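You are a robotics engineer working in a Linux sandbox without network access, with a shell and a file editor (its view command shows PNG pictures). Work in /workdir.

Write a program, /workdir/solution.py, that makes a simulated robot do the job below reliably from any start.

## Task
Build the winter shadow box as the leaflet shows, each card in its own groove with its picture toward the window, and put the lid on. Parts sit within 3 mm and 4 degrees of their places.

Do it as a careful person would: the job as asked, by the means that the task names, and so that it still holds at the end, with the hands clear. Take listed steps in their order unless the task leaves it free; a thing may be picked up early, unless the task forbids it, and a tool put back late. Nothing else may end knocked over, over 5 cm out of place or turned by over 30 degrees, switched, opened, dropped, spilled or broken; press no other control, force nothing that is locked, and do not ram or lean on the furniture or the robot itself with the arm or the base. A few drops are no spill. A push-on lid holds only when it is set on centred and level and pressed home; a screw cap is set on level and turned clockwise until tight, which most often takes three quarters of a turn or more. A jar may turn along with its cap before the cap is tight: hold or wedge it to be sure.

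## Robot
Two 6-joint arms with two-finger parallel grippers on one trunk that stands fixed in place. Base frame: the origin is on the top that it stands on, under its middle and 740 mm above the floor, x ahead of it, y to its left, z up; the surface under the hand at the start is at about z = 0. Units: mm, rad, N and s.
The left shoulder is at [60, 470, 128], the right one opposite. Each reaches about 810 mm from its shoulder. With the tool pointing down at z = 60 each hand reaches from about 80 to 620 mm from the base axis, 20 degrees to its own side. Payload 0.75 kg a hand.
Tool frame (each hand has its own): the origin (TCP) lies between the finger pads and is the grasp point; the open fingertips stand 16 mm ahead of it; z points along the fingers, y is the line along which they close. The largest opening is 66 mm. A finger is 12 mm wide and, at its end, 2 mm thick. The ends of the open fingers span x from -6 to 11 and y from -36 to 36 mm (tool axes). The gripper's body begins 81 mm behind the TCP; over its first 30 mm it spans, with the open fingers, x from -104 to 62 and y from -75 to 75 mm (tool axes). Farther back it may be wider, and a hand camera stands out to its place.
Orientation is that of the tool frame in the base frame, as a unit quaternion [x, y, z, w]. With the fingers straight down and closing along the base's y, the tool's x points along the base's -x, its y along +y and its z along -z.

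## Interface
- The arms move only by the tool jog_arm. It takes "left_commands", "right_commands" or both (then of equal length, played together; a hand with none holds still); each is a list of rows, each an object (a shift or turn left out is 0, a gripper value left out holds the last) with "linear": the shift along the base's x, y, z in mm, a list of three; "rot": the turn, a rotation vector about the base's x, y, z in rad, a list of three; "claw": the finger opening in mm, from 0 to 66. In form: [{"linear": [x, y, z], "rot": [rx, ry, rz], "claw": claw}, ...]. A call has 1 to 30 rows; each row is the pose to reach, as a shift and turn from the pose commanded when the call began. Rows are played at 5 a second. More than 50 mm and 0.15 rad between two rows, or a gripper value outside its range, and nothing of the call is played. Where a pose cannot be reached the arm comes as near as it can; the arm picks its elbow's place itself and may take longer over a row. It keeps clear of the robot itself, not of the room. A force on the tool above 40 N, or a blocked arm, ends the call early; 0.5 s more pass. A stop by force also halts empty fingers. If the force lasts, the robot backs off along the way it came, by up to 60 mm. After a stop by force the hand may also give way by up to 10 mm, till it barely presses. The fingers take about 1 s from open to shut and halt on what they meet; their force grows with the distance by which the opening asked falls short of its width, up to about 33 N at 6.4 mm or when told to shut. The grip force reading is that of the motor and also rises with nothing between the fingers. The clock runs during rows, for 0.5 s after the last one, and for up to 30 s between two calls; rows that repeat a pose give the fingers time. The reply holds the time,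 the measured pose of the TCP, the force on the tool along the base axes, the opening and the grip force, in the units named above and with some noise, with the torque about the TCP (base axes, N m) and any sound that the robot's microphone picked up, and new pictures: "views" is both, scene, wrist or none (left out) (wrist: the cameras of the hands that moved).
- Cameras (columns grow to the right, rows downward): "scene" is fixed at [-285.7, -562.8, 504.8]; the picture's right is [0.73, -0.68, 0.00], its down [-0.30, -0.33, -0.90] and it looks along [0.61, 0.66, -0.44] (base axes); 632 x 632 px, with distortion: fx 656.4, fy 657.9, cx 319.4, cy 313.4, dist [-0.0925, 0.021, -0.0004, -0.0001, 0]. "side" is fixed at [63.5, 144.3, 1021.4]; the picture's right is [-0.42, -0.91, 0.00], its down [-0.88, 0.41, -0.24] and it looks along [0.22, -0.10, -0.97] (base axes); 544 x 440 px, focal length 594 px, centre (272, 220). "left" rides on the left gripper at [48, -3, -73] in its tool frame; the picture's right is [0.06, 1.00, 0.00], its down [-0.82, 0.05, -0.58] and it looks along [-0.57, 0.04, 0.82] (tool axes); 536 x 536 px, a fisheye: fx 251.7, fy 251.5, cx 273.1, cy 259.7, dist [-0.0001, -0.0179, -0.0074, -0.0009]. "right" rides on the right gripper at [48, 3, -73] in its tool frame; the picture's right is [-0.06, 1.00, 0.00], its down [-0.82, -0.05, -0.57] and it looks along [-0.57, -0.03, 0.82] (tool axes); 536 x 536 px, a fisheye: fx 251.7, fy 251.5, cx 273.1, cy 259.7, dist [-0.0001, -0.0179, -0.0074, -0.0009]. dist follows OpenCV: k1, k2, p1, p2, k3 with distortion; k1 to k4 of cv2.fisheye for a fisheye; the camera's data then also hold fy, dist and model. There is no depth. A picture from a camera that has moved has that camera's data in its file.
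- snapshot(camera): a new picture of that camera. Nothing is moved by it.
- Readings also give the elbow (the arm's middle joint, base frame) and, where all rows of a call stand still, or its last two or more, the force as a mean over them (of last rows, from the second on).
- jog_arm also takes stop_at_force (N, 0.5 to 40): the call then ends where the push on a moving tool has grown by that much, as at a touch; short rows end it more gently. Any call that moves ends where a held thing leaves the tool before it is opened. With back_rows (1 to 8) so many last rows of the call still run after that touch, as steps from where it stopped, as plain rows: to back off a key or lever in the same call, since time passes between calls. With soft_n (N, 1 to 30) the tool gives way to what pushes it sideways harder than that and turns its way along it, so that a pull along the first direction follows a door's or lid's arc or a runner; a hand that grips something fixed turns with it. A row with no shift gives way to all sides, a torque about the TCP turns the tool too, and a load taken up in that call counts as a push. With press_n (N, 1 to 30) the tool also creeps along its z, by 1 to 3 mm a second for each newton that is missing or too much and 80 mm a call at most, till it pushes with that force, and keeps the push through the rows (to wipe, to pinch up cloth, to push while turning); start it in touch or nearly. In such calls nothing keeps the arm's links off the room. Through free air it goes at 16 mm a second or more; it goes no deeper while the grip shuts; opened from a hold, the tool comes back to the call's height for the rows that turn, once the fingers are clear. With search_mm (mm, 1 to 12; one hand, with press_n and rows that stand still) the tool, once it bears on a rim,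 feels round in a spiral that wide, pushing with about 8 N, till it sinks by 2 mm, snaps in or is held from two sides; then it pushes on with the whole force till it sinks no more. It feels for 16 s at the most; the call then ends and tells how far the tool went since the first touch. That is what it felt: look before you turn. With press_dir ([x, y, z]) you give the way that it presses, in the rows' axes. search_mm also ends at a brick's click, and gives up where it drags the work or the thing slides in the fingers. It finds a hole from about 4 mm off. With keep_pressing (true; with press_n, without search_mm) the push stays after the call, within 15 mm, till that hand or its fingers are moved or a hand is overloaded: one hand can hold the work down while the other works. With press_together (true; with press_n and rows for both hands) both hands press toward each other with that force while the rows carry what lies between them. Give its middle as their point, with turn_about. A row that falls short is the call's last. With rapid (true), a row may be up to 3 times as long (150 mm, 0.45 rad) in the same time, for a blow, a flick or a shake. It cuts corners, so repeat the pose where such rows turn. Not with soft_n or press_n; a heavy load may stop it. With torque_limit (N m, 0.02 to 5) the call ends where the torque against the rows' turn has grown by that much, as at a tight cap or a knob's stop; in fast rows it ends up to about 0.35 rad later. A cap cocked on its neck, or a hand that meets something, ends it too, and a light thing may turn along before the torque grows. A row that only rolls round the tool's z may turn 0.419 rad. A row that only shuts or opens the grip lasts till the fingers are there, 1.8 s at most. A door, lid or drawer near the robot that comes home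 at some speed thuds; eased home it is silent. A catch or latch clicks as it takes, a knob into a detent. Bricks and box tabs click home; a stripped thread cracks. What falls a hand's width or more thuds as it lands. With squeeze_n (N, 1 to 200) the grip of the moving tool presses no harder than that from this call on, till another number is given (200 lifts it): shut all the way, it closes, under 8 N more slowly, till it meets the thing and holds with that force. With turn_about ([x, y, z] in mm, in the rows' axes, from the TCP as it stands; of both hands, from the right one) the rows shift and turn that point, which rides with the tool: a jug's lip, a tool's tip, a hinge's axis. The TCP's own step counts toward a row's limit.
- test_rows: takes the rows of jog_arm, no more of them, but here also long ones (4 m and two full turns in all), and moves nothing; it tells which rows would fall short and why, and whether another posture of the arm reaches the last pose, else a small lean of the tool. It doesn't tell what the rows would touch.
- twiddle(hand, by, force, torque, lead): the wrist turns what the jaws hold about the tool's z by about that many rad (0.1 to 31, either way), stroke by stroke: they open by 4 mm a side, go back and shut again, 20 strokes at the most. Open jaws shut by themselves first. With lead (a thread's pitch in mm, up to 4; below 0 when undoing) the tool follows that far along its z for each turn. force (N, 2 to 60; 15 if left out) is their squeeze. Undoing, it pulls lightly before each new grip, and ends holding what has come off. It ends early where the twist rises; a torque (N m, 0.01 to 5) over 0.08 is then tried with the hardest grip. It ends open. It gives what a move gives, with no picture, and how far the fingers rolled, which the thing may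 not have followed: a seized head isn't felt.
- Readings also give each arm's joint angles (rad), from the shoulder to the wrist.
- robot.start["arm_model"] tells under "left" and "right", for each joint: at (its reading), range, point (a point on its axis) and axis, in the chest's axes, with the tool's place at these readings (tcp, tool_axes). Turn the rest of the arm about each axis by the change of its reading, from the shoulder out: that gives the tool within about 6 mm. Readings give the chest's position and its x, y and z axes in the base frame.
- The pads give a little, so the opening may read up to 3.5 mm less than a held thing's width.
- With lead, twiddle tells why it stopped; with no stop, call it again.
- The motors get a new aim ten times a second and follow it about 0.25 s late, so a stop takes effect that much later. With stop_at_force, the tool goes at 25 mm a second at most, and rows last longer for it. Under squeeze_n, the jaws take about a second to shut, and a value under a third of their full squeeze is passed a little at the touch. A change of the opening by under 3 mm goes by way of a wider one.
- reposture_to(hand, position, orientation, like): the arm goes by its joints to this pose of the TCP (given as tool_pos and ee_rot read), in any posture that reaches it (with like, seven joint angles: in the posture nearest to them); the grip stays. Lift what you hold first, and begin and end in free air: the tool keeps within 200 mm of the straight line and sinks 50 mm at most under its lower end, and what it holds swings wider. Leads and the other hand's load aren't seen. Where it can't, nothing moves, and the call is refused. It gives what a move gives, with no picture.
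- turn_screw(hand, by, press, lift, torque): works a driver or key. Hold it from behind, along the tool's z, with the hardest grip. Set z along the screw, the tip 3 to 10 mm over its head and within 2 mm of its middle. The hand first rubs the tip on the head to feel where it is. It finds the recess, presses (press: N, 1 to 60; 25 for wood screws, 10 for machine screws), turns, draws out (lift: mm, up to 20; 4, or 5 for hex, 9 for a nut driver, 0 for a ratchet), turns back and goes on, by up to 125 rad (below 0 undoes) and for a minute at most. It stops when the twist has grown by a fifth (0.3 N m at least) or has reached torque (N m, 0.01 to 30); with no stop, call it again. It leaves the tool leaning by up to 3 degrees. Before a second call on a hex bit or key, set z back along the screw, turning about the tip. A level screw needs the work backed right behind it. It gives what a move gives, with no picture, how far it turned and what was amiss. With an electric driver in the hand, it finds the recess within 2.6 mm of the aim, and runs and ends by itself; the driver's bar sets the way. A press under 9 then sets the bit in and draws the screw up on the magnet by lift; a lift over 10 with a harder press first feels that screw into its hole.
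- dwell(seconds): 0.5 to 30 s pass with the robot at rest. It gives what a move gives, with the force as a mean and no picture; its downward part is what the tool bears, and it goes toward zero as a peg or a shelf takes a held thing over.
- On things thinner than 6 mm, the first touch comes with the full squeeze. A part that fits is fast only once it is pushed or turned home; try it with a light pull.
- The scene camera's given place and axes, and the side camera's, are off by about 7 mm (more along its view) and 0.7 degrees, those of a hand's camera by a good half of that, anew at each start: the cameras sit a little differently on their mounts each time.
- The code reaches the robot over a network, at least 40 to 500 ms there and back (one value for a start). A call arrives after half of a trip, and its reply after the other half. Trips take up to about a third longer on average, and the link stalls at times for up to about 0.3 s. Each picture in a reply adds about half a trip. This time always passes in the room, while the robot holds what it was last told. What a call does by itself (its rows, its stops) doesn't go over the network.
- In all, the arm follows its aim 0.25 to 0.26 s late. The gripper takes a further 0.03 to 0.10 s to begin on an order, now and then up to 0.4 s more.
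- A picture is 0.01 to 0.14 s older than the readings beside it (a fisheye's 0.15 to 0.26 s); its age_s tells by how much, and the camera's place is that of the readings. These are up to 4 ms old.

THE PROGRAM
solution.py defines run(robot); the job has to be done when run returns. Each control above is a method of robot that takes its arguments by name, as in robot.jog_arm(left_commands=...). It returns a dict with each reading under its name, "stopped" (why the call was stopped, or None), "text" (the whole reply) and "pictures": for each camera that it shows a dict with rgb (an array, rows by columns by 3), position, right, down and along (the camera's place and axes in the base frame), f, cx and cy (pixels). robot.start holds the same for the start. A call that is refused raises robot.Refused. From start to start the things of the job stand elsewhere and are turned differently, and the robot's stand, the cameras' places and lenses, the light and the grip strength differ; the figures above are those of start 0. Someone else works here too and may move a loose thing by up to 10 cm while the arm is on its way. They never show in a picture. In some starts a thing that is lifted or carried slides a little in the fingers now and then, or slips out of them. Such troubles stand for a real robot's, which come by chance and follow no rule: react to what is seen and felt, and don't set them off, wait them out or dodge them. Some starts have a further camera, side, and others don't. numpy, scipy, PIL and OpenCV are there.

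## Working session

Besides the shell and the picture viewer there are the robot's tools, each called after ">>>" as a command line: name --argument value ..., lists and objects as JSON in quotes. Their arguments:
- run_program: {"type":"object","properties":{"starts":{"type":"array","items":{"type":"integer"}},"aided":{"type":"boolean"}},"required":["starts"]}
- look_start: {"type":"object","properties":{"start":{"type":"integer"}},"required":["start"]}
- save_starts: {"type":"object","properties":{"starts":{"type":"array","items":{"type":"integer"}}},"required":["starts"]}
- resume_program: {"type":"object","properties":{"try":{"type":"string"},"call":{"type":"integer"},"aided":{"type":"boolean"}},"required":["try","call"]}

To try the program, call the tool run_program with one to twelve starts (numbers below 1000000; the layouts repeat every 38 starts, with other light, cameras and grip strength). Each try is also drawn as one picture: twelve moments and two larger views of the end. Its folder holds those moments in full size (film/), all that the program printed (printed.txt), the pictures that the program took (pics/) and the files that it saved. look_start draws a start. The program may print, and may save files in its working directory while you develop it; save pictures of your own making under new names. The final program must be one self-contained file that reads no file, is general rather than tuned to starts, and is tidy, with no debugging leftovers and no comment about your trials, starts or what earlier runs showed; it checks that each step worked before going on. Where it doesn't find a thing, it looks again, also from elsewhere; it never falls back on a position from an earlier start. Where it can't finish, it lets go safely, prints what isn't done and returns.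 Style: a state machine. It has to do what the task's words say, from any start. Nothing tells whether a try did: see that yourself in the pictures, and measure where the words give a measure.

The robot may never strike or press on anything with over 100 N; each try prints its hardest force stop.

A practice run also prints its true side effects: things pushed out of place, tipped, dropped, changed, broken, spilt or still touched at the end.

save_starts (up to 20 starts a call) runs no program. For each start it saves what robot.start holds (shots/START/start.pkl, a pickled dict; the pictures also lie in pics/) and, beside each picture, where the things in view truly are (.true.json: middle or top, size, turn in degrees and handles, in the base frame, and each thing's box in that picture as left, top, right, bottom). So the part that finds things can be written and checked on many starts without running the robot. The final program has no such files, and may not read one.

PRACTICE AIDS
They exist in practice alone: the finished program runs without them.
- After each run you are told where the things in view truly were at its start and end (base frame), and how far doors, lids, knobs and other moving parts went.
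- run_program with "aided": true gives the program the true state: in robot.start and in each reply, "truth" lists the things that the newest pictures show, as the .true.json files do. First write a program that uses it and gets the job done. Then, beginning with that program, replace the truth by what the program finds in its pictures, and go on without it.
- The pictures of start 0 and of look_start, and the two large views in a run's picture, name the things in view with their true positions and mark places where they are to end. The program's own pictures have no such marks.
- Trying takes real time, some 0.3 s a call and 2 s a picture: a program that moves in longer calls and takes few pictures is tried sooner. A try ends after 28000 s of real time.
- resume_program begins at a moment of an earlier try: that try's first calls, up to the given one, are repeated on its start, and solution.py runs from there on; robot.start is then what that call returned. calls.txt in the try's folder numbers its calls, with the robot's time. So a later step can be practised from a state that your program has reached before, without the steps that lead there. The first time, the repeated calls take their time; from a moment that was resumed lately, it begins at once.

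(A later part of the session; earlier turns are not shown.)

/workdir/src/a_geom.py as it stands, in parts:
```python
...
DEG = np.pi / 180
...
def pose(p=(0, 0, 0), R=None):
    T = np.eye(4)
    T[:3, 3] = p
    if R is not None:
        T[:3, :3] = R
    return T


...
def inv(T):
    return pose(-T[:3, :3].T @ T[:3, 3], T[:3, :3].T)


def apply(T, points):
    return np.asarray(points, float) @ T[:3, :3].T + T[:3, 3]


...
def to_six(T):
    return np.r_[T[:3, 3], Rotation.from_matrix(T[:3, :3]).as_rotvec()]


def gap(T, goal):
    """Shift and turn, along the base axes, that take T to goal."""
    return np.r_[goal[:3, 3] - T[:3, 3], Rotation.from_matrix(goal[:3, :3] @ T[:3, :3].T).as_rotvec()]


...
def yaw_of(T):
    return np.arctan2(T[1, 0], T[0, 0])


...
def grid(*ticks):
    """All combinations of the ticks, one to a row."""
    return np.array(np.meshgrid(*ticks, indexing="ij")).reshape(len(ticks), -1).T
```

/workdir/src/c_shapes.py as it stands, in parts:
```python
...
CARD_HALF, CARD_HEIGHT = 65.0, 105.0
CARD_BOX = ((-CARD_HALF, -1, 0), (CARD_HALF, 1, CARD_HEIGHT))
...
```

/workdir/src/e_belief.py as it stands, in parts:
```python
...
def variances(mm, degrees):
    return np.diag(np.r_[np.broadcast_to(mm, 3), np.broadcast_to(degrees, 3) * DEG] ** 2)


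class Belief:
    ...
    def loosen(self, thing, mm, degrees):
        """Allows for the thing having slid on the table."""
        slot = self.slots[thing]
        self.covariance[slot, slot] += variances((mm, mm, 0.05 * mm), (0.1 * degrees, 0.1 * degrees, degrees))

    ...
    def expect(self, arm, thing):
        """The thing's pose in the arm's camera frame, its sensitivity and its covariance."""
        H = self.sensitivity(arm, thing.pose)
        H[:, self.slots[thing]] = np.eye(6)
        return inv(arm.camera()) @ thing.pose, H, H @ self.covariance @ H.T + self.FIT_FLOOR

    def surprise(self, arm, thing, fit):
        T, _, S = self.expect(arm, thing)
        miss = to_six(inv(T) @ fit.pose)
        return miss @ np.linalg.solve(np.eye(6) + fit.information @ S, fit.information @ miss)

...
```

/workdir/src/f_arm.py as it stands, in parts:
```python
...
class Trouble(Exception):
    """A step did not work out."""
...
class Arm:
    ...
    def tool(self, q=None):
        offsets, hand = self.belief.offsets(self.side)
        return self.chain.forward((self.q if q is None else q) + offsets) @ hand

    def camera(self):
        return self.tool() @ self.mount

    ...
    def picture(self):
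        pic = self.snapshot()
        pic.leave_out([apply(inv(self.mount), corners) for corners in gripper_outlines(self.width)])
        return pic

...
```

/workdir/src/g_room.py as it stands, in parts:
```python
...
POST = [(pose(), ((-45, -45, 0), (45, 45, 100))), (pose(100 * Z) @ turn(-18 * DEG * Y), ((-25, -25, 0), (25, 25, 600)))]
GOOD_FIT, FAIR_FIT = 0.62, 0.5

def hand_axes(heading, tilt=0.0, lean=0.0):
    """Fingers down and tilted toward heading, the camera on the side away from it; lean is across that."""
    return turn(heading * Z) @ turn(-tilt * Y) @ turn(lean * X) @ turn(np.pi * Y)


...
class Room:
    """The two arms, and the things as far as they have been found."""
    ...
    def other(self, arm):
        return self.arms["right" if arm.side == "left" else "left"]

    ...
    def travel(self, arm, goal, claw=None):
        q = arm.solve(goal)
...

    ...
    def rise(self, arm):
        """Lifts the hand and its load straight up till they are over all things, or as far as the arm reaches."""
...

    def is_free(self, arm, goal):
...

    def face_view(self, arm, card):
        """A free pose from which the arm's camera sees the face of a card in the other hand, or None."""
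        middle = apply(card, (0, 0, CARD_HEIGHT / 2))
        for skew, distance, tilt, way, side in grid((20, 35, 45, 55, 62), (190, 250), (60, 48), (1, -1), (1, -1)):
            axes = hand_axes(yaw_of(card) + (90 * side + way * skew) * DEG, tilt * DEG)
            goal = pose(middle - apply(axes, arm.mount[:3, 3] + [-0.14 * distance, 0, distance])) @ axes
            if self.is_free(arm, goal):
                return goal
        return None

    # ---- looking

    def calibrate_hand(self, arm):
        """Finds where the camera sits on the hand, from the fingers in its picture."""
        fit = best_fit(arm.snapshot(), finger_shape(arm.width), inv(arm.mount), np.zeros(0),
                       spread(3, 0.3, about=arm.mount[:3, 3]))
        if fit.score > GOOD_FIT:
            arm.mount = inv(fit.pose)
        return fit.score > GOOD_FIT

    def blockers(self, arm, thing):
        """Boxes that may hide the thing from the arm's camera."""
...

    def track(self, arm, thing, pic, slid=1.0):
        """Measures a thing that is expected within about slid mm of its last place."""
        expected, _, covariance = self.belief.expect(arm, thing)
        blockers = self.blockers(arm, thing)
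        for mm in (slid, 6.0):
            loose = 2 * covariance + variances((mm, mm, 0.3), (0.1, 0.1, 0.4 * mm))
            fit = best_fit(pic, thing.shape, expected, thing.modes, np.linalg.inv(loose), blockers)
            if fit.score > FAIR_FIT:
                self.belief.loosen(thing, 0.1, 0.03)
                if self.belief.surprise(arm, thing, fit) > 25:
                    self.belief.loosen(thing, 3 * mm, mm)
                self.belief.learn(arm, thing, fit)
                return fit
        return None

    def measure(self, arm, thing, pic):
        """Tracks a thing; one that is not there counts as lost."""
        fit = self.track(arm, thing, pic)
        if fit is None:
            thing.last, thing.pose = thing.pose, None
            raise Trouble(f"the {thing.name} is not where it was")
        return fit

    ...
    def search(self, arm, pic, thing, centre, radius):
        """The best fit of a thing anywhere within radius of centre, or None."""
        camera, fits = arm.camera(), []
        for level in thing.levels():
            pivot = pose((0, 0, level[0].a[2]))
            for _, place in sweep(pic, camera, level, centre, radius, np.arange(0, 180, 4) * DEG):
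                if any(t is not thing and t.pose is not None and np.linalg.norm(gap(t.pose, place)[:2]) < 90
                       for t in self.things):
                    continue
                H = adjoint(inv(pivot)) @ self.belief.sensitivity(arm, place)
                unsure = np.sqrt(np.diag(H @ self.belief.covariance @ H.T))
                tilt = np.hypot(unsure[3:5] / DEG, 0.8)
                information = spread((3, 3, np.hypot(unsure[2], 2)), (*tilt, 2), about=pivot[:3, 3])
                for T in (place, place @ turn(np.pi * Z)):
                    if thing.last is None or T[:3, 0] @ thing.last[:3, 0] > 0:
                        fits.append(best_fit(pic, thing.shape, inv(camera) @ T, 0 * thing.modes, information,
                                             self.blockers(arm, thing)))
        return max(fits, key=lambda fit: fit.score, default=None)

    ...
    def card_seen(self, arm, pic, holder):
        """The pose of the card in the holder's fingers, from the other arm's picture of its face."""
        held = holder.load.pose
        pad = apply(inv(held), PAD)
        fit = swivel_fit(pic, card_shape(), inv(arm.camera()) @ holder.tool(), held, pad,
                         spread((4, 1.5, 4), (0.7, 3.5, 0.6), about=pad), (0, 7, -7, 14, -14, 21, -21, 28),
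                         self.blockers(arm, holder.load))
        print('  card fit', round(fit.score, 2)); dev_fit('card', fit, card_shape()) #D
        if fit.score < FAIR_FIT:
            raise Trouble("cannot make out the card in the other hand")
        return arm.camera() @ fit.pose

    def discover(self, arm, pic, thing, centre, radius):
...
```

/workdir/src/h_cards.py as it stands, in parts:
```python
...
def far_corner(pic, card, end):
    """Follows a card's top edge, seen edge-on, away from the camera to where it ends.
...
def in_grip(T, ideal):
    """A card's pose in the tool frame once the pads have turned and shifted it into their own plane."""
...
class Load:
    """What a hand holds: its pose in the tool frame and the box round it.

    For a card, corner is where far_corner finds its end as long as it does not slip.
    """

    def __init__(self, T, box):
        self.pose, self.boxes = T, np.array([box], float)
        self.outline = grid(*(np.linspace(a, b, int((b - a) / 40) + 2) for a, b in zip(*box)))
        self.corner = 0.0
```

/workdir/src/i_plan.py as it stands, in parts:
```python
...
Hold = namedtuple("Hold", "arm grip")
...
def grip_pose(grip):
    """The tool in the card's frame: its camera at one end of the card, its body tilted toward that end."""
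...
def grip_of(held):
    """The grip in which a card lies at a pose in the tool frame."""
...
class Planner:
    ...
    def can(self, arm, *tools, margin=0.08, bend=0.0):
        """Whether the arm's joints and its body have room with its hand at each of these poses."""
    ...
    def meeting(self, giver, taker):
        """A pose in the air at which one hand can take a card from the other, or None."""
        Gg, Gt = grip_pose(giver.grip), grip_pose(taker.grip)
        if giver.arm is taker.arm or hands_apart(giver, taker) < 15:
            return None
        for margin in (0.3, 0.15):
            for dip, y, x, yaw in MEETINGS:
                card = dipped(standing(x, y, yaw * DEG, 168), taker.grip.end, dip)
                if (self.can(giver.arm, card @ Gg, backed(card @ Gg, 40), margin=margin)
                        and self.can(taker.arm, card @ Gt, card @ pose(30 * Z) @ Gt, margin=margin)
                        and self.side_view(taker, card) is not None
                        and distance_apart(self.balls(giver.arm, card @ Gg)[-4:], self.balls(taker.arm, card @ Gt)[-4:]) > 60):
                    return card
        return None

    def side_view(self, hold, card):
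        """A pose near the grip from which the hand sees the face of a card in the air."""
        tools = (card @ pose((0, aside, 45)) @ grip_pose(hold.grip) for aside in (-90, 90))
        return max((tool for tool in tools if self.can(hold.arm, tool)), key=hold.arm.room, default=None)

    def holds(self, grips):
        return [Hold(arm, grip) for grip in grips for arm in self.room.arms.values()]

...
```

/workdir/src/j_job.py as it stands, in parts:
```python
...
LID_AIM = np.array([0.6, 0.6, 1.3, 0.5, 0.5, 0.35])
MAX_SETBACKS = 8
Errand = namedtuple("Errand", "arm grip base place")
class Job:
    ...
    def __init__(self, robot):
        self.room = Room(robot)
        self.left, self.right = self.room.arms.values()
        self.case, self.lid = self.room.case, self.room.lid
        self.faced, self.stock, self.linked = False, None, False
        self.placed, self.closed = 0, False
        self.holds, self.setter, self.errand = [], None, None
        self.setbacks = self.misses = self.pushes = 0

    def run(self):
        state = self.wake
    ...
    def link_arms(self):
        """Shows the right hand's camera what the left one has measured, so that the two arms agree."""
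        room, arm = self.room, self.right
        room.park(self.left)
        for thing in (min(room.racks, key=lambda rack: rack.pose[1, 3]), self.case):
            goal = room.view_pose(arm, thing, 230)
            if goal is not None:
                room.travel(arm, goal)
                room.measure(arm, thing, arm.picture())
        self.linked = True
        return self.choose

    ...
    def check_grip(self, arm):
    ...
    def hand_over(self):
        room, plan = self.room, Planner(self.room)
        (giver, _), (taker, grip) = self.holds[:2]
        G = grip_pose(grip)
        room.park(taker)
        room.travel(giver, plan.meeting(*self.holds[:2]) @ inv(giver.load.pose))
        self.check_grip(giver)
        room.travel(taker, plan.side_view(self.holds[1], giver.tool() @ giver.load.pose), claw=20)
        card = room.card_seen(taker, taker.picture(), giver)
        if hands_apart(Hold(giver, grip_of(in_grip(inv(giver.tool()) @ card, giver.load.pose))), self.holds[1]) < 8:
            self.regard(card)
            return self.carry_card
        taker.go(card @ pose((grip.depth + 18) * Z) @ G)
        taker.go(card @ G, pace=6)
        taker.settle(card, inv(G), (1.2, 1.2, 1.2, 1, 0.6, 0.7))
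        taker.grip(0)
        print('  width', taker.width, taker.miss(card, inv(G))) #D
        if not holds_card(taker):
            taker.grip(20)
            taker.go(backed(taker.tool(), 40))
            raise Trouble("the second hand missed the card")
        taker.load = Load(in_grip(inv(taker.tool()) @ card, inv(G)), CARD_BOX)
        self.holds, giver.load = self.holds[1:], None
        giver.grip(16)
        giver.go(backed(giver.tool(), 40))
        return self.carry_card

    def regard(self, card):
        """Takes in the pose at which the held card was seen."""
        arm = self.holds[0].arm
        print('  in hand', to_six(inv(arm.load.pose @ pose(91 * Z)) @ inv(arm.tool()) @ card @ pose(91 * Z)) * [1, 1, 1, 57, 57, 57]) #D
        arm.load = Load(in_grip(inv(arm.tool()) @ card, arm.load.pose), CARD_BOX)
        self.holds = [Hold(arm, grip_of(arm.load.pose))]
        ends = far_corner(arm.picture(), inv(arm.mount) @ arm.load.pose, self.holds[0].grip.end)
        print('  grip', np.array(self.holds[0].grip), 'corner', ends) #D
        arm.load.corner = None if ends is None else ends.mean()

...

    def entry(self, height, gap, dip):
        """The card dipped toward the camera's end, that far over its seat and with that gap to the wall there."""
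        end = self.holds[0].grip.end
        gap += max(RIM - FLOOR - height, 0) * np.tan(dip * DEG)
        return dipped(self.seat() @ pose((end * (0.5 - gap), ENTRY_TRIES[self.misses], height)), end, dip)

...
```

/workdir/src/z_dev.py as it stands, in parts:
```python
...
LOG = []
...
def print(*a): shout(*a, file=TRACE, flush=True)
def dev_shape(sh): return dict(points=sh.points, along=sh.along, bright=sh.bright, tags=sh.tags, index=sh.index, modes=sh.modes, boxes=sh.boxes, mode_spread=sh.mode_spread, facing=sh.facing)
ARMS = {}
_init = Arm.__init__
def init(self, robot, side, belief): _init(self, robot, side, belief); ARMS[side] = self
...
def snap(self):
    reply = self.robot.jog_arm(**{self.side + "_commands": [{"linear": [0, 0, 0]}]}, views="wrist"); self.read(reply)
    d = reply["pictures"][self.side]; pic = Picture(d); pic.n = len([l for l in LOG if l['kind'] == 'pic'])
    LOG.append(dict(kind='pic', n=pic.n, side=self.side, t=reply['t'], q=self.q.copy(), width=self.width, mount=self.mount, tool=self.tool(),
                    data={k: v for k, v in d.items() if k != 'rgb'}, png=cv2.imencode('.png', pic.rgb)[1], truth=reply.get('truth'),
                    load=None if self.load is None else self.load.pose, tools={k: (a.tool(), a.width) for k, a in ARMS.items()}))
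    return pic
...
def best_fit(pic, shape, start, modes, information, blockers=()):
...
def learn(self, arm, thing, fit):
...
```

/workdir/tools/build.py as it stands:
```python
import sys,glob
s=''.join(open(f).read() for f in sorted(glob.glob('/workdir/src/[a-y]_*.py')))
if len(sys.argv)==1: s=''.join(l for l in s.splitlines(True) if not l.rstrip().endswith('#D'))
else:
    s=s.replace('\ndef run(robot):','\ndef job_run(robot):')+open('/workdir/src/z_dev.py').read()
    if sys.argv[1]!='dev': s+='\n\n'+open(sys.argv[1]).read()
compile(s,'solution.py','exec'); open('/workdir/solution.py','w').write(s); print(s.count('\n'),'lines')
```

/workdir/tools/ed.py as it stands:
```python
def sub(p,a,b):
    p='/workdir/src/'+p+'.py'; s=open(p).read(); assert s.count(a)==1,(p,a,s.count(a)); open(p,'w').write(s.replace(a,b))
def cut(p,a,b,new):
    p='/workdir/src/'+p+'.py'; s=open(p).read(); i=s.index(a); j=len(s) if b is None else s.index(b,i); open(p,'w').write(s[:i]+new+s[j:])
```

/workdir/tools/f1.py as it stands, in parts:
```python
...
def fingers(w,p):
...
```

```bash
cd /workdir/tools && cat > /tmp/e.py <<'E'
import sys; sys.path.insert(0,'/workdir/tools')
from ed import *
sub('g_room',"GOOD_FIT, FAIR_FIT = 0.62, 0.5","GOOD_FIT, FAIR_FIT, WEAK_FIT = 0.64, 0.5, 0.3")
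cut('g_room',"    def face_view(self, arm, card):","    # ---- looking",'''    def face_views(self, arm, card):
        """Free poses, each unlike the others, from which the arm's camera sees the face of a card in the air."""
        middle, goals = apply(card, (0, 0, CARD_HEIGHT / 2)), []
        for skew, distance, tilt, way, side in grid((20, 35, 45, 55, 62), (190, 250), (60, 48, 36), (1, -1), (1, -1)):
            axes = hand_axes(yaw_of(card) + (90 * side + way * skew) * DEG, tilt * DEG)
            goal = pose(middle - apply(axes, arm.mount[:3, 3] + [-0.14 * distance, 0, distance])) @ axes
            if all(np.linalg.norm(gap(goal, other)[3:]) > 0.35 for other in goals) and self.is_free(arm, goal):
                goals.append(goal)
        return goals

''')
cut('g_room',"    def track(self, arm, thing, pic, slid=1.0):","    def measure(self",'''    def match(self, arm, thing, pic, slid):
        """The fit of a thing within slid mm of its last place, unless one farther off is clearly better."""
        expected, _, covariance = self.belief.expect(arm, thing)
        best = None
        for mm in (slid, 6.0, None):
            if mm is None:
                fit = self.search(arm, pic, thing, thing.pose[:2, 3], 130)
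            else:
                loose = 2 * covariance + variances((mm, mm, 0.3), (0.1, 0.1, 0.4 * mm))
                fit = best_fit(pic, thing.shape, expected, thing.modes, np.linalg.inv(loose), self.blockers(arm, thing))
            if best is None or fit is not None and fit.score > best.score + 0.05:
                best = fit
            if best.score > GOOD_FIT:
                break
        return best

    def track(self, arm, thing, pic, slid=1.0):
        """Measures a thing at its last place; None if it does not show there."""
        fit = self.match(arm, thing, pic, slid)
        self.belief.loosen(thing, 0.1, 0.03)
        moved = np.linalg.norm(gap(thing.pose, arm.camera() @ fit.pose)[:2])
        sudden = self.belief.surprise(arm, thing, fit) > 25
        if fit.score < FAIR_FIT or sudden and moved > 15:
            print(f'  no {thing.name}: {fit.score:.2f} moved {moved:.0f}'); dev_fit(thing.name, fit, thing.shape) #D
            return None
        if sudden:
            self.belief.loosen(thing, 3 + moved, 1 + 0.5 * moved)
        self.belief.learn(arm, thing, fit)
        return fit

''')
sub('g_room',"""        camera, fits = arm.camera(), []
""","""        camera, fits = arm.camera(), []
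        before = thing.last if thing.pose is None else thing.pose
""")
sub('g_room',"if thing.last is None or T[:3, 0] @ thing.last[:3, 0] > 0:","if before is None or T[:3, 0] @ before[:3, 0] > 0:")
sub('g_room','''"""The pose of the card in the holder's fingers, from the other arm's picture of its face."""''','''"""The fit, in the base frame, of the card in the holder's fingers to the other arm's picture of its face."""''')
sub('g_room','''        if fit.score < FAIR_FIT:
            raise Trouble("cannot make out the card in the other hand")
        return arm.camera() @ fit.pose
''','''        return fit._replace(pose=arm.camera() @ fit.pose)
''')
sub('g_room','''        if fit.score > GOOD_FIT:
            arm.mount = inv(fit.pose)
        return fit.score > GOOD_FIT
''','''        print('  fingers', round(fit.score, 2), to_six(inv(arm.mount) @ inv(fit.pose))[:3]) #D
        if fit.score > FAIR_FIT:
            arm.mount = inv(fit.pose)
''')
sub('j_job','''        room.travel(taker, plan.side_view(self.holds[1], giver.tool() @ giver.load.pose), claw=20)
        card = room.card_seen(taker, taker.picture(), giver)
''','''        card = self.see_card(plan.side_views(self.holds[1], giver.tool() @ giver.load.pose), claw=20)
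''')
sub('i_plan','''                        and self.side_view(taker, card) is not None
''','''                        and self.side_views(taker, card)
''')
cut('i_plan','    def side_view(self','    def holds(self','''    def side_views(self, hold, card):
        """Poses near the grip from which the hand sees the face of a card in the air, the easiest first."""
        tools = (card @ pose((0, aside, 45)) @ grip_pose(hold.grip) for aside in (-90, 90))
        return sorted((tool for tool in tools if self.can(hold.arm, tool)), key=hold.arm.room, reverse=True)

''')
cut('j_job','    def regard(self, card):','    def entry(self','''    def see_card(self, views, claw):
        """The pose of the held card, as the free hand sees it from the first of the views that shows it well."""
        room, holder, fits = self.room, self.holds[0].arm, []
        arm = room.other(holder)
        for goal in views[:3]:
            room.travel(arm, goal, claw)
            pic = arm.picture()
            if len(self.holds) == 1:
                room.track(arm, self.case, pic)
            fits.append(room.card_seen(arm, pic, holder))
            if fits[-1].score > FAIR_FIT:
                break
        best = max(fits, key=lambda fit: fit.score, default=None)
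        if best is None or best.score < WEAK_FIT:
            raise Trouble("cannot make out the card in the other hand")
        return best.pose

    def regard(self, card):
        """Takes in the pose at which the held card was seen, and where its far corner shows now."""
        arm = self.holds[0].arm
        print('  in hand', to_six(inv(arm.load.pose @ pose(91 * Z)) @ inv(arm.tool()) @ card @ pose(91 * Z)) * [1, 1, 1, 57, 57, 57]) #D
        arm.load = Load(in_grip(inv(arm.tool()) @ card, arm.load.pose), CARD_BOX)
        self.holds = [Hold(arm, grip_of(arm.load.pose))]
        self.inspections += 1
        ends = far_corner(arm.picture(), inv(arm.mount) @ arm.load.pose, self.holds[0].grip.end)
        print('  grip', np.array(self.holds[0].grip), 'corner', ends) #D
        plain = ends is not None and ends[1] - ends[0] < 8 and abs(ends.mean()) < 12
        arm.load.corner = ends.mean() if plain and self.inspections < MAX_INSPECTIONS else None

    def slipped(self, pic, pixels):
        """Whether the held card's far corner has left its place in the picture by more than so many pixels."""
        arm, grip = self.holds[0]
        if arm.load.corner is None:
            return False
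        ends = far_corner(pic, inv(arm.mount) @ arm.load.pose, grip.end)
        print('  corner', ends, arm.load.corner) #D
        return ends is None or not ends[0] - pixels <= arm.load.corner <= ends[1] + pixels

    def inspect_card(self):
        """The free hand looks at the card's face, to measure how it lies in the fingers."""
        room, holder = self.room, self.holds[0].arm
        room.rise(holder)
        self.check_grip(holder)
        self.regard(self.see_card(room.face_views(room.other(holder), holder.tool() @ holder.load.pose), claw=66))
        room.rise(holder)
        return self.carry_card

''')
sub('j_job',"MAX_SETBACKS = 8","MAX_SETBACKS, MAX_INSPECTIONS = 8, 5")
sub('j_job','''        self.setbacks = self.misses = self.pushes = 0

    def run''','''        self.setbacks = self.inspections = self.misses = self.pushes = 0

    def run''')
sub('j_job','''        self.setbacks = self.misses = self.pushes = 0
        if self.placed''','''        self.setbacks = self.inspections = self.misses = self.pushes = 0
        if self.placed''')
sub('j_job',"for thing in (min(room.racks, key=lambda rack: rack.pose[1, 3]), self.case):","for thing in (self.case, min(room.racks, key=lambda rack: rack.pose[1, 3])):")
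sub('h_cards',"For a card, corner is where far_corner finds its end as long as it does not slip.","For a card, corner is where far_corner finds its end as long as it does not slip; None if that does not show.")
E
python3 /tmp/e.py && python3 - <<'E'
import sys; sys.path.insert(0,'/workdir/tools')
from ed import *
sub('z_dev','''ARMS = {}
''','''ARMS = {}; ROOM = []
_room = Room.__init__
def room_init(self, robot):
    _room(self, robot); ROOM.append(self)
    LOG.append(dict(kind='start', start={k: v for k, v in robot.start.items() if k != 'pictures'}, pictures={s: robot.start['pictures'][s] for s in ('left', 'right')}))
Room.__init__ = room_init
def tagged(f):
    def g(*a): s = f(*a); s.args = a; return s
    return g
case_shape, rack_shape = tagged(case_shape), tagged(rack_shape)
def dev_state():
    r = ROOM[0]; b = r.belief; al = [r.case, *r.racks, r.lid]
    return dict(cov=b.covariance.copy(), errors={k: v.copy() for k, v in b.errors.items()}, slots={(al.index(k) if k in al else k): v for k, v in b.slots.items()},
                things=[(t.pose, t.last, t.modes, t.size, getattr(t.shape, 'args', None), t in r.things) for t in al],
                arms={s: (a.q.copy(), a.width, a.mount, None if a.load is None else (a.load.pose, a.load.boxes[0], a.load.corner)) for s, a in r.arms.items()})
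''')
sub('z_dev',"truth=reply.get('truth'),","truth=reply.get('truth'), state=dev_state(),")
E
cat >> dev.py <<'E'
def dev_fit(*a): pass
class Stub:
    class Refused(Exception): pass
def rebuild(g,n):
    """Room as it was when picture n was taken"""
    s=[l for l in g.L if l['kind']=='start'][0]; rb=Stub(); rb.start=dict(s['start'],pictures=s['pictures'])
    r=Room(rb); st=g.pics[n]['state']; al=[r.case,*r.racks,r.lid]; b=r.belief
    b.covariance=st['cov'].copy(); b.errors={k:v.copy() for k,v in st['errors'].items()}; b.slots={(al[k] if isinstance(k,int) else k):v for k,v in st['slots'].items()}
    r.things=[]
    for t,(P,last,modes,size,args,present) in zip(al,st['things']):
        t.pose,t.last,t.modes,t.size=P,last,modes,size
        if args is not None: t.shape=(case_shape if t.name=='case' else rack_shape)(*args)
        if present: r.things.append(t)
    for side,(q,w,m,ld) in st['arms'].items():
        a=r.arms[side]; a.q,a.width,a.mount=q.copy(),w,m
        if ld is not None: a.load=Load(ld[0],ld[1]); a.load.corner=ld[2]
    return r,r.arms[g.pics[n]['side']]
E
cd /workdir && python3 tools/build.py dev && grep -n "side_view\b\|face_view\b" src/*.py tools/p1.py
```

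```text
2008 lines
```

>>> run_program --starts '[3,15,1,4,5,7,12,14]' --aided true

```text
start 3: the program ran to its end; ended at 1417 s after 725 calls; force stops 0; side effects: none; picture: runs/019_start3/film.png
truly, at the start (base frame, mm): shadow box case middle [399.0, 145.0, 67.0], turned 21.0 degrees; foil card middle [294.0, 331.0, 61.0], turned -105.0 degrees; sky card middle [272.0, -26.0, 61.0], turned -90.0 degrees; mountain card middle [178.0, 362.0, 61.0], turned -105.0 degrees; forest card middle [352.0, -26.0, 61.0], turned -90.0 degrees; village card middle [255.0, 341.0, 61.0], turned -105.0 degrees; snowman card middle [232.0, -27.0, 61.0], turned -90.0 degrees; tree card middle [312.0, -26.0, 61.0], turned -90.0 degrees; arch card middle [216.0, 351.0, 61.0], turned -105.0 degrees; shadow box lid middle [335.0, -210.0, 17.0], turned -105.0 degrees; slotted rack middle [291.0, -26.0, 10.0], turned -90.0 degrees; slotted rack middle [237.0, 346.0, 10.0], turned -105.0 degrees; letter u block middle [272.0, -331.0, 12.0], turned -93.0 degrees; leaflet middle [626.0, 70.0, 131.0], turned -90.0 degrees; lock bar middle [387.0, -324.0, 10.0], turned -90.0 degrees; letter r block middle [272.0, -393.0, 12.0], turned -97.0 degrees
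truly, at the end (base frame, mm): shadow box case middle [398.0, 143.0, 67.0], turned 22.0 degrees; foil card middle [383.0, 179.0, 75.0], turned 22.0 degrees; sky card middle [387.0, 168.0, 75.0], turned 22.0 degrees; mountain card middle [391.0, 158.0, 75.0], turned 22.0 degrees; forest card middle [396.0, 148.0, 75.0], turned 22.0 degrees; village card middle [400.0, 138.0, 75.0], turned 22.0 degrees; snowman card middle [405.0, 128.0, 75.0], turned 22.0 degrees; tree card middle [408.0, 117.0, 75.0], turned 22.0 degrees; arch card middle [412.0, 106.0, 75.0], turned 22.0 degrees; shadow box lid middle [484.0, 209.0, 75.0], turned 26.0 degrees; letter i block middle [270.0, -454.0, 12.0], turned -90.0 degrees; letter r block middle [272.0, -393.0, 12.0], turned -97.0 degrees; letter e block middle [352.0, -450.0, 12.0], turned -92.0 degrees; steel chase middle [312.0, -610.0, 8.0], turned -90.0 degrees; spacing block middle [347.0, -393.0, 9.0], turned -95.0 degrees; slotted rack middle [233.0, 347.0, 10.0], turned -105.0 degrees
Not done: the lid | push 0 insp 9 back 1 HO 0 setbacks ['the lid is not home', 'the lid is not home', 'the lid is not home', 'the lid is not where it was', 'cannot find the lid', 'cannot find the lid', 'cannot find the lid', 'cannot find the lid', 'cannot find the lid']

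start 15: the program ran to its end; ended at 1201 s after 560 calls; force stops 0; side effects: none; picture: runs/019_start15/film.png
truly, at the start (base frame, mm): shadow box case middle [174.0, 96.0, 66.0], turned -175.0 degrees; foil card middle [248.0, 303.0, 61.0], turned -89.0 degrees; sky card middle [184.0, -93.0, 61.0], turned -77.0 degrees; mountain card middle [128.0, 300.0, 61.0], turned -89.0 degrees; forest card middle [262.0, -76.0, 61.0], turned -77.0 degrees; village card middle [208.0, 302.0, 61.0], turned -89.0 degrees; snowman card middle [145.0, -102.0, 61.0], turned -77.0 degrees; tree card middle [223.0, -84.0, 61.0], turned -77.0 degrees; arch card middle [168.0, 301.0, 61.0], turned -89.0 degrees; shadow box lid middle [330.0, -262.0, 17.0], turned -167.0 degrees; slotted rack middle [202.0, -89.0, 10.0], turned -77.0 degrees; leaflet middle [561.0, 120.0, 131.0], turned -86.0 degrees; slotted rack middle [189.0, 301.0, 10.0], turned -89.0 degrees; lock bar middle [337.0, -374.0, 10.0], turned -90.0 degrees; letter u block middle [222.0, -381.0, 12.0], turned -93.0 degrees
truly, at the end (base frame, mm): shadow box case middle [174.0, 96.0, 66.0], turned -176.0 degrees; foil card middle [176.0, 57.0, 74.0], turned -176.0 degrees; sky card middle [176.0, 69.0, 74.0], turned -176.0 degrees; mountain card middle [175.0, 80.0, 74.0], turned -176.0 degrees; forest card middle [174.0, 90.0, 74.0], turned -176.0 degrees; village card middle [173.0, 101.0, 74.0], turned -176.0 degrees; snowman card middle [173.0, 113.0, 74.0], turned -176.0 degrees; tree card middle [171.0, 124.0, 74.0], turned -176.0 degrees; arch card middle [171.0, 135.0, 74.0], turned -176.0 degrees; shadow box lid middle [198.0, 75.0, 151.0], turned -176.0 degrees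; letter i block middle [220.0, -504.0, 12.0], turned -90.0 degrees; letter e block middle [301.0, -500.0, 12.0], turned -92.0 degrees; letter r block middle [222.0, -443.0, 12.0], turned -97.0 degrees; spacing block middle [297.0, -443.0, 9.0], turned -95.0 degrees; letter u block middle [222.0, -381.0, 12.0], turned -93.0 degrees; letter h block middle [377.0, -501.0, 12.0], turned -91.0 degrees
Not done: the lid | push 0 insp 5 back 0 HO 0 setbacks ['the lid is not home', 'the lid is not home', 'the lid is not home', 'the lid is not home', 'the lid is not home', 'the lid is not home', 'the lid is not home', 'the lid is not home', 'the lid is not home']

start 1: the program ran to its end; ended at 779 s after 355 calls; force stops 0; side effects: none; picture: runs/019_start1/film.png
truly, at the start (base frame, mm): shadow box case middle [293.0, 112.0, 67.0], turned 172.0 degrees; foil card middle [232.0, 294.0, 61.0], turned -80.0 degrees; sky card middle [210.0, -74.0, 61.0], turned -96.0 degrees; mountain card middle [113.0, 273.0, 61.0], turned -80.0 degrees; forest card middle [289.0, -82.0, 61.0], turned -96.0 degrees; village card middle [192.0, 287.0, 61.0], turned -80.0 degrees; snowman card middle [170.0, -70.0, 61.0], turned -96.0 degrees; tree card middle [250.0, -78.0, 61.0], turned -96.0 degrees; arch card middle [153.0, 280.0, 61.0], turned -80.0 degrees; shadow box lid middle [338.0, -264.0, 17.0], turned 90.0 degrees; slotted rack middle [228.0, -76.0, 10.0], turned -96.0 degrees; leaflet middle [565.0, 126.0, 131.0], turned -86.0 degrees; slotted rack middle [174.0, 284.0, 10.0], turned -80.0 degrees; lock bar middle [337.0, -374.0, 10.0], turned -90.0 degrees; letter u block middle [222.0, -381.0, 12.0], turned -93.0 degrees; letter e block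 middle [376.0, -442.0, 12.0], turned -87.0 degrees
truly, at the end (base frame, mm): shadow box case middle [294.0, 112.0, 67.0], turned 171.0 degrees; foil card middle [288.0, 74.0, 75.0], turned 171.0 degrees; sky card middle [289.0, 84.0, 75.0], turned 171.0 degrees; mountain card middle [291.0, 95.0, 75.0], turned 171.0 degrees; forest card middle [293.0, 106.0, 75.0], turned 171.0 degrees; village card middle [295.0, 118.0, 75.0], turned 171.0 degrees; snowman card middle [297.0, 128.0, 75.0], turned 171.0 degrees; tree card middle [298.0, 139.0, 75.0], turned 171.0 degrees; arch card middle [299.0, 149.0, 75.0], turned 171.0 degrees; shadow box lid middle [294.0, 112.0, 145.0], turned -9.0 degrees; letter i block middle [220.0, -504.0, 12.0], turned -90.0 degrees; letter e block middle [301.0, -500.0, 12.0], turned -92.0 degrees; letter r block middle [222.0, -443.0, 12.0], turned -97.0 degrees; spacing block middle [297.0, -443.0, 9.0], turned -95.0 degrees; letter u block middle [222.0, -381.0, 12.0], turned -93.0 degrees; letter h block middle [377.0, -501.0, 12.0], turned -91.0 degrees
The shadow box is built and closed. | push 0 insp 0 back 0 HO 1 setbacks ['the lid is not home']

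start 4: the program ran to its end; ended at 757 s after 336 calls; force stops 0; side effects: none; picture: runs/019_start4/film.png
truly, at the start (base frame, mm): shadow box case middle [219.0, 98.0, 67.0], turned -93.0 degrees; foil card middle [347.0, 288.0, 61.0], turned -120.0 degrees; sky card middle [263.0, -84.0, 61.0], turned -87.0 degrees; mountain card middle [243.0, 348.0, 61.0], turned -120.0 degrees; forest card middle [342.0, -79.0, 61.0], turned -87.0 degrees; village card middle [312.0, 308.0, 61.0], turned -120.0 degrees; snowman card middle [223.0, -86.0, 61.0], turned -87.0 degrees; tree card middle [303.0, -82.0, 61.0], turned -87.0 degrees; arch card middle [277.0, 328.0, 61.0], turned -120.0 degrees; shadow box lid middle [334.0, -257.0, 17.0], turned 166.0 degrees; slotted rack middle [281.0, -83.0, 10.0], turned -87.0 degrees; leaflet middle [559.0, 91.0, 131.0], turned -89.0 degrees; slotted rack middle [296.0, 317.0, 10.0], turned -120.0 degrees; lock bar middle [337.0, -374.0, 10.0], turned -90.0 degrees; letter u block middle [222.0, -381.0, 12.0], turned -93.0 degrees; letter e block middle [376.0, -442.0, 12.0], turned -87.0 degrees
truly, at the end (base frame, mm): shadow box case middle [219.0, 99.0, 67.0], turned -93.0 degrees; foil card middle [257.0, 97.0, 75.0], turned -93.0 degrees; sky card middle [246.0, 98.0, 75.0], turned -93.0 degrees; mountain card middle [235.0, 99.0, 75.0], turned -93.0 degrees; forest card middle [224.0, 99.0, 75.0], turned -93.0 degrees; village card middle [213.0, 100.0, 75.0], turned -93.0 degrees; snowman card middle [202.0, 100.0, 75.0], turned -93.0 degrees; tree card middle [191.0, 101.0, 75.0], turned -93.0 degrees; arch card middle [180.0, 102.0, 75.0], turned -93.0 degrees; shadow box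 lid middle [219.0, 100.0, 145.0], turned 87.0 degrees; letter i block middle [220.0, -504.0, 12.0], turned -90.0 degrees; letter e block middle [301.0, -500.0, 12.0], turned -92.0 degrees; letter r block middle [222.0, -443.0, 12.0], turned -97.0 degrees; spacing block middle [297.0, -443.0, 9.0], turned -95.0 degrees; letter u block middle [222.0, -381.0, 12.0], turned -93.0 degrees; letter h block middle [377.0, -501.0, 12.0], turned -91.0 degrees
The shadow box is built and closed. | push 0 insp 4 back 0 HO 0 setbacks []

start 5: the program ran to its end; ended at 789 s after 366 calls; force stops 0; side effects: none; picture: runs/019_start5/film.png
truly, at the start (base frame, mm): shadow box case middle [215.0, 97.0, 67.0], turned 24.0 degrees; foil card middle [258.0, 292.0, 61.0], turned -113.0 degrees; sky card middle [264.0, -80.0, 61.0], turned -85.0 degrees; mountain card middle [147.0, 339.0, 61.0], turned -113.0 degrees; forest card middle [343.0, -72.0, 61.0], turned -85.0 degrees; village card middle [221.0, 308.0, 61.0], turned -113.0 degrees; snowman card middle [224.0, -83.0, 61.0], turned -85.0 degrees; tree card middle [304.0, -76.0, 61.0], turned -85.0 degrees; arch card middle [184.0, 324.0, 61.0], turned -113.0 degrees; shadow box lid middle [81.0, -142.0, 15.0], turned 160.0 degrees; slotted rack middle [282.0, -78.0, 10.0], turned -85.0 degrees; leaflet middle [556.0, 9.0, 131.0], turned -93.0 degrees; slotted rack middle [204.0, 315.0, 10.0], turned -113.0 degrees; lock bar middle [337.0, -374.0, 10.0], turned -90.0 degrees; letter u block middle [222.0, -381.0, 12.0], turned -93.0 degrees; letter e block middle [376.0, -442.0, 12.0], turned -87.0 degrees
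truly, at the end (base frame, mm): shadow box case middle [214.0, 97.0, 67.0], turned 23.0 degrees; foil card middle [200.0, 132.0, 75.0], turned 23.0 degrees; sky card middle [203.0, 122.0, 75.0], turned 23.0 degrees; mountain card middle [208.0, 113.0, 75.0], turned 23.0 degrees; forest card middle [212.0, 102.0, 75.0], turned 23.0 degrees; village card middle [217.0, 93.0, 75.0], turned 23.0 degrees; snowman card middle [220.0, 82.0, 75.0], turned 23.0 degrees; tree card middle [225.0, 72.0, 75.0], turned 23.0 degrees; arch card middle [230.0, 62.0, 75.0], turned 23.0 degrees; shadow box lid middle [215.0, 97.0, 145.0], turned -157.0 degrees; letter i block middle [220.0, -504.0, 12.0], turned -90.0 degrees; letter e block middle [302.0, -500.0, 12.0], turned -92.0 degrees; letter r block middle [222.0, -443.0, 12.0], turned -97.0 degrees; spacing block middle [297.0, -443.0, 9.0], turned -95.0 degrees; letter u block middle [222.0, -381.0, 12.0], turned -93.0 degrees; letter h block middle [377.0, -501.0, 12.0], turned -91.0 degrees
The shadow box is built and closed. | push 0 insp 5 back 0 HO 0 setbacks ['the lid is not home']

start 7: the program ran to its end; ended at 982 s after 403 calls; force stops 0; side effects: none; picture: runs/019_start7/film.png
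truly, at the start (base frame, mm): shadow box case middle [411.0, 141.0, 67.0], turned 103.0 degrees; foil card middle [290.0, 309.0, 61.0], turned -80.0 degrees; sky card middle [190.0, 94.0, 60.0], turned -112.0 degrees; mountain card middle [172.0, 288.0, 61.0], turned -80.0 degrees; forest card middle [265.0, 63.0, 61.0], turned -112.0 degrees; village card middle [251.0, 302.0, 61.0], turned -80.0 degrees; snowman card middle [153.0, 109.0, 59.0], turned -112.0 degrees; tree card middle [227.0, 79.0, 61.0], turned -112.0 degrees; arch card middle [211.0, 295.0, 61.0], turned -80.0 degrees; shadow box lid middle [293.0, -194.0, 17.0], turned -46.0 degrees; letter i block middle [270.0, -454.0, 12.0], turned -90.0 degrees; letter e block middle [351.0, -450.0, 12.0], turned -92.0 degrees; letter r block middle [272.0, -393.0, 12.0], turned -97.0 degrees; spacing block middle [347.0, -393.0, 9.0], turned -95.0 degrees; slotted rack middle [232.0, 299.0, 10.0], turned -80.0 degrees; letter h block middle [427.0, -451.0, 12.0], turned -91.0 degrees
truly, at the end (base frame, mm): shadow box case middle [406.0, 144.0, 67.0], turned 99.0 degrees; foil card middle [369.0, 138.0, 75.0], turned 99.0 degrees; sky card middle [379.0, 140.0, 75.0], turned 99.0 degrees; mountain card middle [390.0, 141.0, 75.0], turned 99.0 degrees; forest card middle [401.0, 142.0, 75.0], turned 99.0 degrees; village card middle [412.0, 144.0, 75.0], turned 99.0 degrees; snowman card middle [423.0, 146.0, 75.0], turned 99.0 degrees; tree card middle [433.0, 148.0, 75.0], turned 99.0 degrees; arch card middle [444.0, 149.0, 75.0], turned 99.0 degrees; shadow box lid middle [406.0, 144.0, 145.0], turned -81.0 degrees; letter i block middle [270.0, -454.0, 12.0], turned -90.0 degrees; letter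 r block middle [272.0, -393.0, 12.0], turned -97.0 degrees; letter e block middle [351.0, -450.0, 12.0], turned -92.0 degrees; steel chase middle [312.0, -610.0, 8.0], turned -90.0 degrees; spacing block middle [347.0, -393.0, 9.0], turned -95.0 degrees; letter u block middle [272.0, -331.0, 12.0], turned -93.0 degrees
The shadow box is built and closed. | push 0 insp 7 back 0 HO 0 setbacks []

start 12: the program ran to its end; ended at 717 s after 353 calls; force stops 0; side effects: none; picture: runs/019_start12/film.png
truly, at the start (base frame, mm): shadow box case middle [312.0, 143.0, 67.0], turned 11.0 degrees; foil card middle [382.0, 346.0, 61.0], turned -85.0 degrees; sky card middle [200.0, -22.0, 61.0], turned -91.0 degrees; mountain card middle [263.0, 336.0, 61.0], turned -85.0 degrees; forest card middle [280.0, -23.0, 61.0], turned -91.0 degrees; village card middle [342.0, 343.0, 61.0], turned -85.0 degrees; snowman card middle [161.0, -21.0, 61.0], turned -91.0 degrees; tree card middle [241.0, -22.0, 61.0], turned -91.0 degrees; arch card middle [302.0, 339.0, 61.0], turned -85.0 degrees; shadow box lid middle [250.0, -201.0, 17.0], turned 93.0 degrees; slotted rack middle [219.0, -22.0, 10.0], turned -91.0 degrees; slotted rack middle [324.0, 341.0, 10.0], turned -85.0 degrees; leaflet middle [553.0, 166.0, 131.0], turned -91.0 degrees; lock bar middle [337.0, -324.0, 10.0], turned -90.0 degrees; letter u block middle [222.0, -331.0, 12.0], turned -93.0 degrees; spacing block middle [297.0, -393.0, 9.0], turned -95.0 degrees
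truly, at the end (base frame, mm): shadow box case middle [312.0, 143.0, 67.0], turned 11.0 degrees; foil card middle [304.0, 181.0, 75.0], turned 11.0 degrees; sky card middle [306.0, 170.0, 75.0], turned 11.0 degrees; mountain card middle [309.0, 159.0, 75.0], turned 11.0 degrees; forest card middle [310.0, 148.0, 75.0], turned 11.0 degrees; village card middle [312.0, 138.0, 75.0], turned 11.0 degrees; snowman card middle [314.0, 126.0, 75.0], turned 11.0 degrees; tree card middle [316.0, 116.0, 75.0], turned 11.0 degrees; arch card middle [319.0, 104.0, 75.0], turned 11.0 degrees; shadow box lid middle [312.0, 142.0, 145.0], turned 11.0 degrees; letter i block middle [220.0, -454.0, 12.0], turned -90.0 degrees; letter e block middle [301.0, -450.0, 12.0], turned -92.0 degrees; letter r block middle [222.0, -393.0, 12.0], turned -97.0 degrees; steel chase middle [262.0, -610.0, 8.0], turned -90.0 degrees; spacing block middle [297.0, -393.0, 9.0], turned -95.0 degrees; letter h block middle [377.0, -451.0, 12.0], turned -91.0 degrees
The shadow box is built and closed. | push 0 insp 3 back 1 HO 0 setbacks []

start 14: the program ran to its end; ended at 288 s after 108 calls; force stops 0; side effects: none; picture: runs/019_start14/film.png
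truly, at the start (base frame, mm): shadow box case middle [380.0, 144.0, 67.0], turned 130.0 degrees; foil card middle [290.0, 376.0, 61.0], turned -67.0 degrees; sky card middle [313.0, -37.0, 61.0], turned -90.0 degrees; mountain card middle [179.0, 330.0, 61.0], turned -67.0 degrees; forest card middle [393.0, -37.0, 61.0], turned -90.0 degrees; village card middle [253.0, 361.0, 61.0], turned -67.0 degrees; snowman card middle [274.0, -37.0, 61.0], turned -90.0 degrees; tree card middle [354.0, -37.0, 61.0], turned -90.0 degrees; arch card middle [216.0, 345.0, 61.0], turned -67.0 degrees; shadow box lid middle [338.0, -189.0, 17.0], turned -179.0 degrees; slotted rack middle [332.0, -37.0, 10.0], turned -90.0 degrees; slotted rack middle [236.0, 354.0, 10.0], turned -67.0 degrees; leaflet middle [609.0, 110.0, 131.0], turned -93.0 degrees; letter u block middle [272.0, -331.0, 12.0], turned -93.0 degrees; lock bar middle [387.0, -324.0, 10.0], turned -90.0 degrees; letter r block middle [272.0, -393.0, 12.0], turned -97.0 degrees
truly, at the end (base frame, mm): shadow box case middle [379.0, 144.0, 67.0], turned 130.0 degrees; foil card middle [349.0, 119.0, 75.0], turned 130.0 degrees; sky card middle [290.0, 375.0, 61.0], turned -68.0 degrees; mountain card middle [180.0, 331.0, 61.0], turned -68.0 degrees; forest card middle [394.0, -37.0, 61.0], turned -90.0 degrees; village card middle [253.0, 361.0, 61.0], turned -68.0 degrees; snowman card middle [272.0, -37.0, 61.0], turned -90.0 degrees; tree card middle [354.0, -37.0, 61.0], turned -90.0 degrees; arch card middle [216.0, 345.0, 61.0], turned -68.0 degrees; shadow box lid middle [338.0, -189.0, 17.0], turned -179.0 degrees; letter i block middle [270.0, -454.0, 12.0], turned -90.0 degrees; letter e block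 middle [352.0, -450.0, 12.0], turned -92.0 degrees; letter r block middle [272.0, -393.0, 12.0], turned -97.0 degrees; steel chase middle [312.0, -610.0, 8.0], turned -90.0 degrees; spacing block middle [347.0, -393.0, 9.0], turned -95.0 degrees; slotted rack middle [236.0, 354.0, 10.0], turned -68.0 degrees
Not done: the sky card, the mountain card, the forest card,  | push 0 insp 0 back 0 HO 1 setbacks ['the right arm has no free way', 'the right arm has no free way', 'the right arm has no free way', 'the right arm has no free way', 'the right arm has no free way', 'the right arm has no free way', 'the right arm has no free way', 'the right arm has no free way', 'the right arm has no free way']
```

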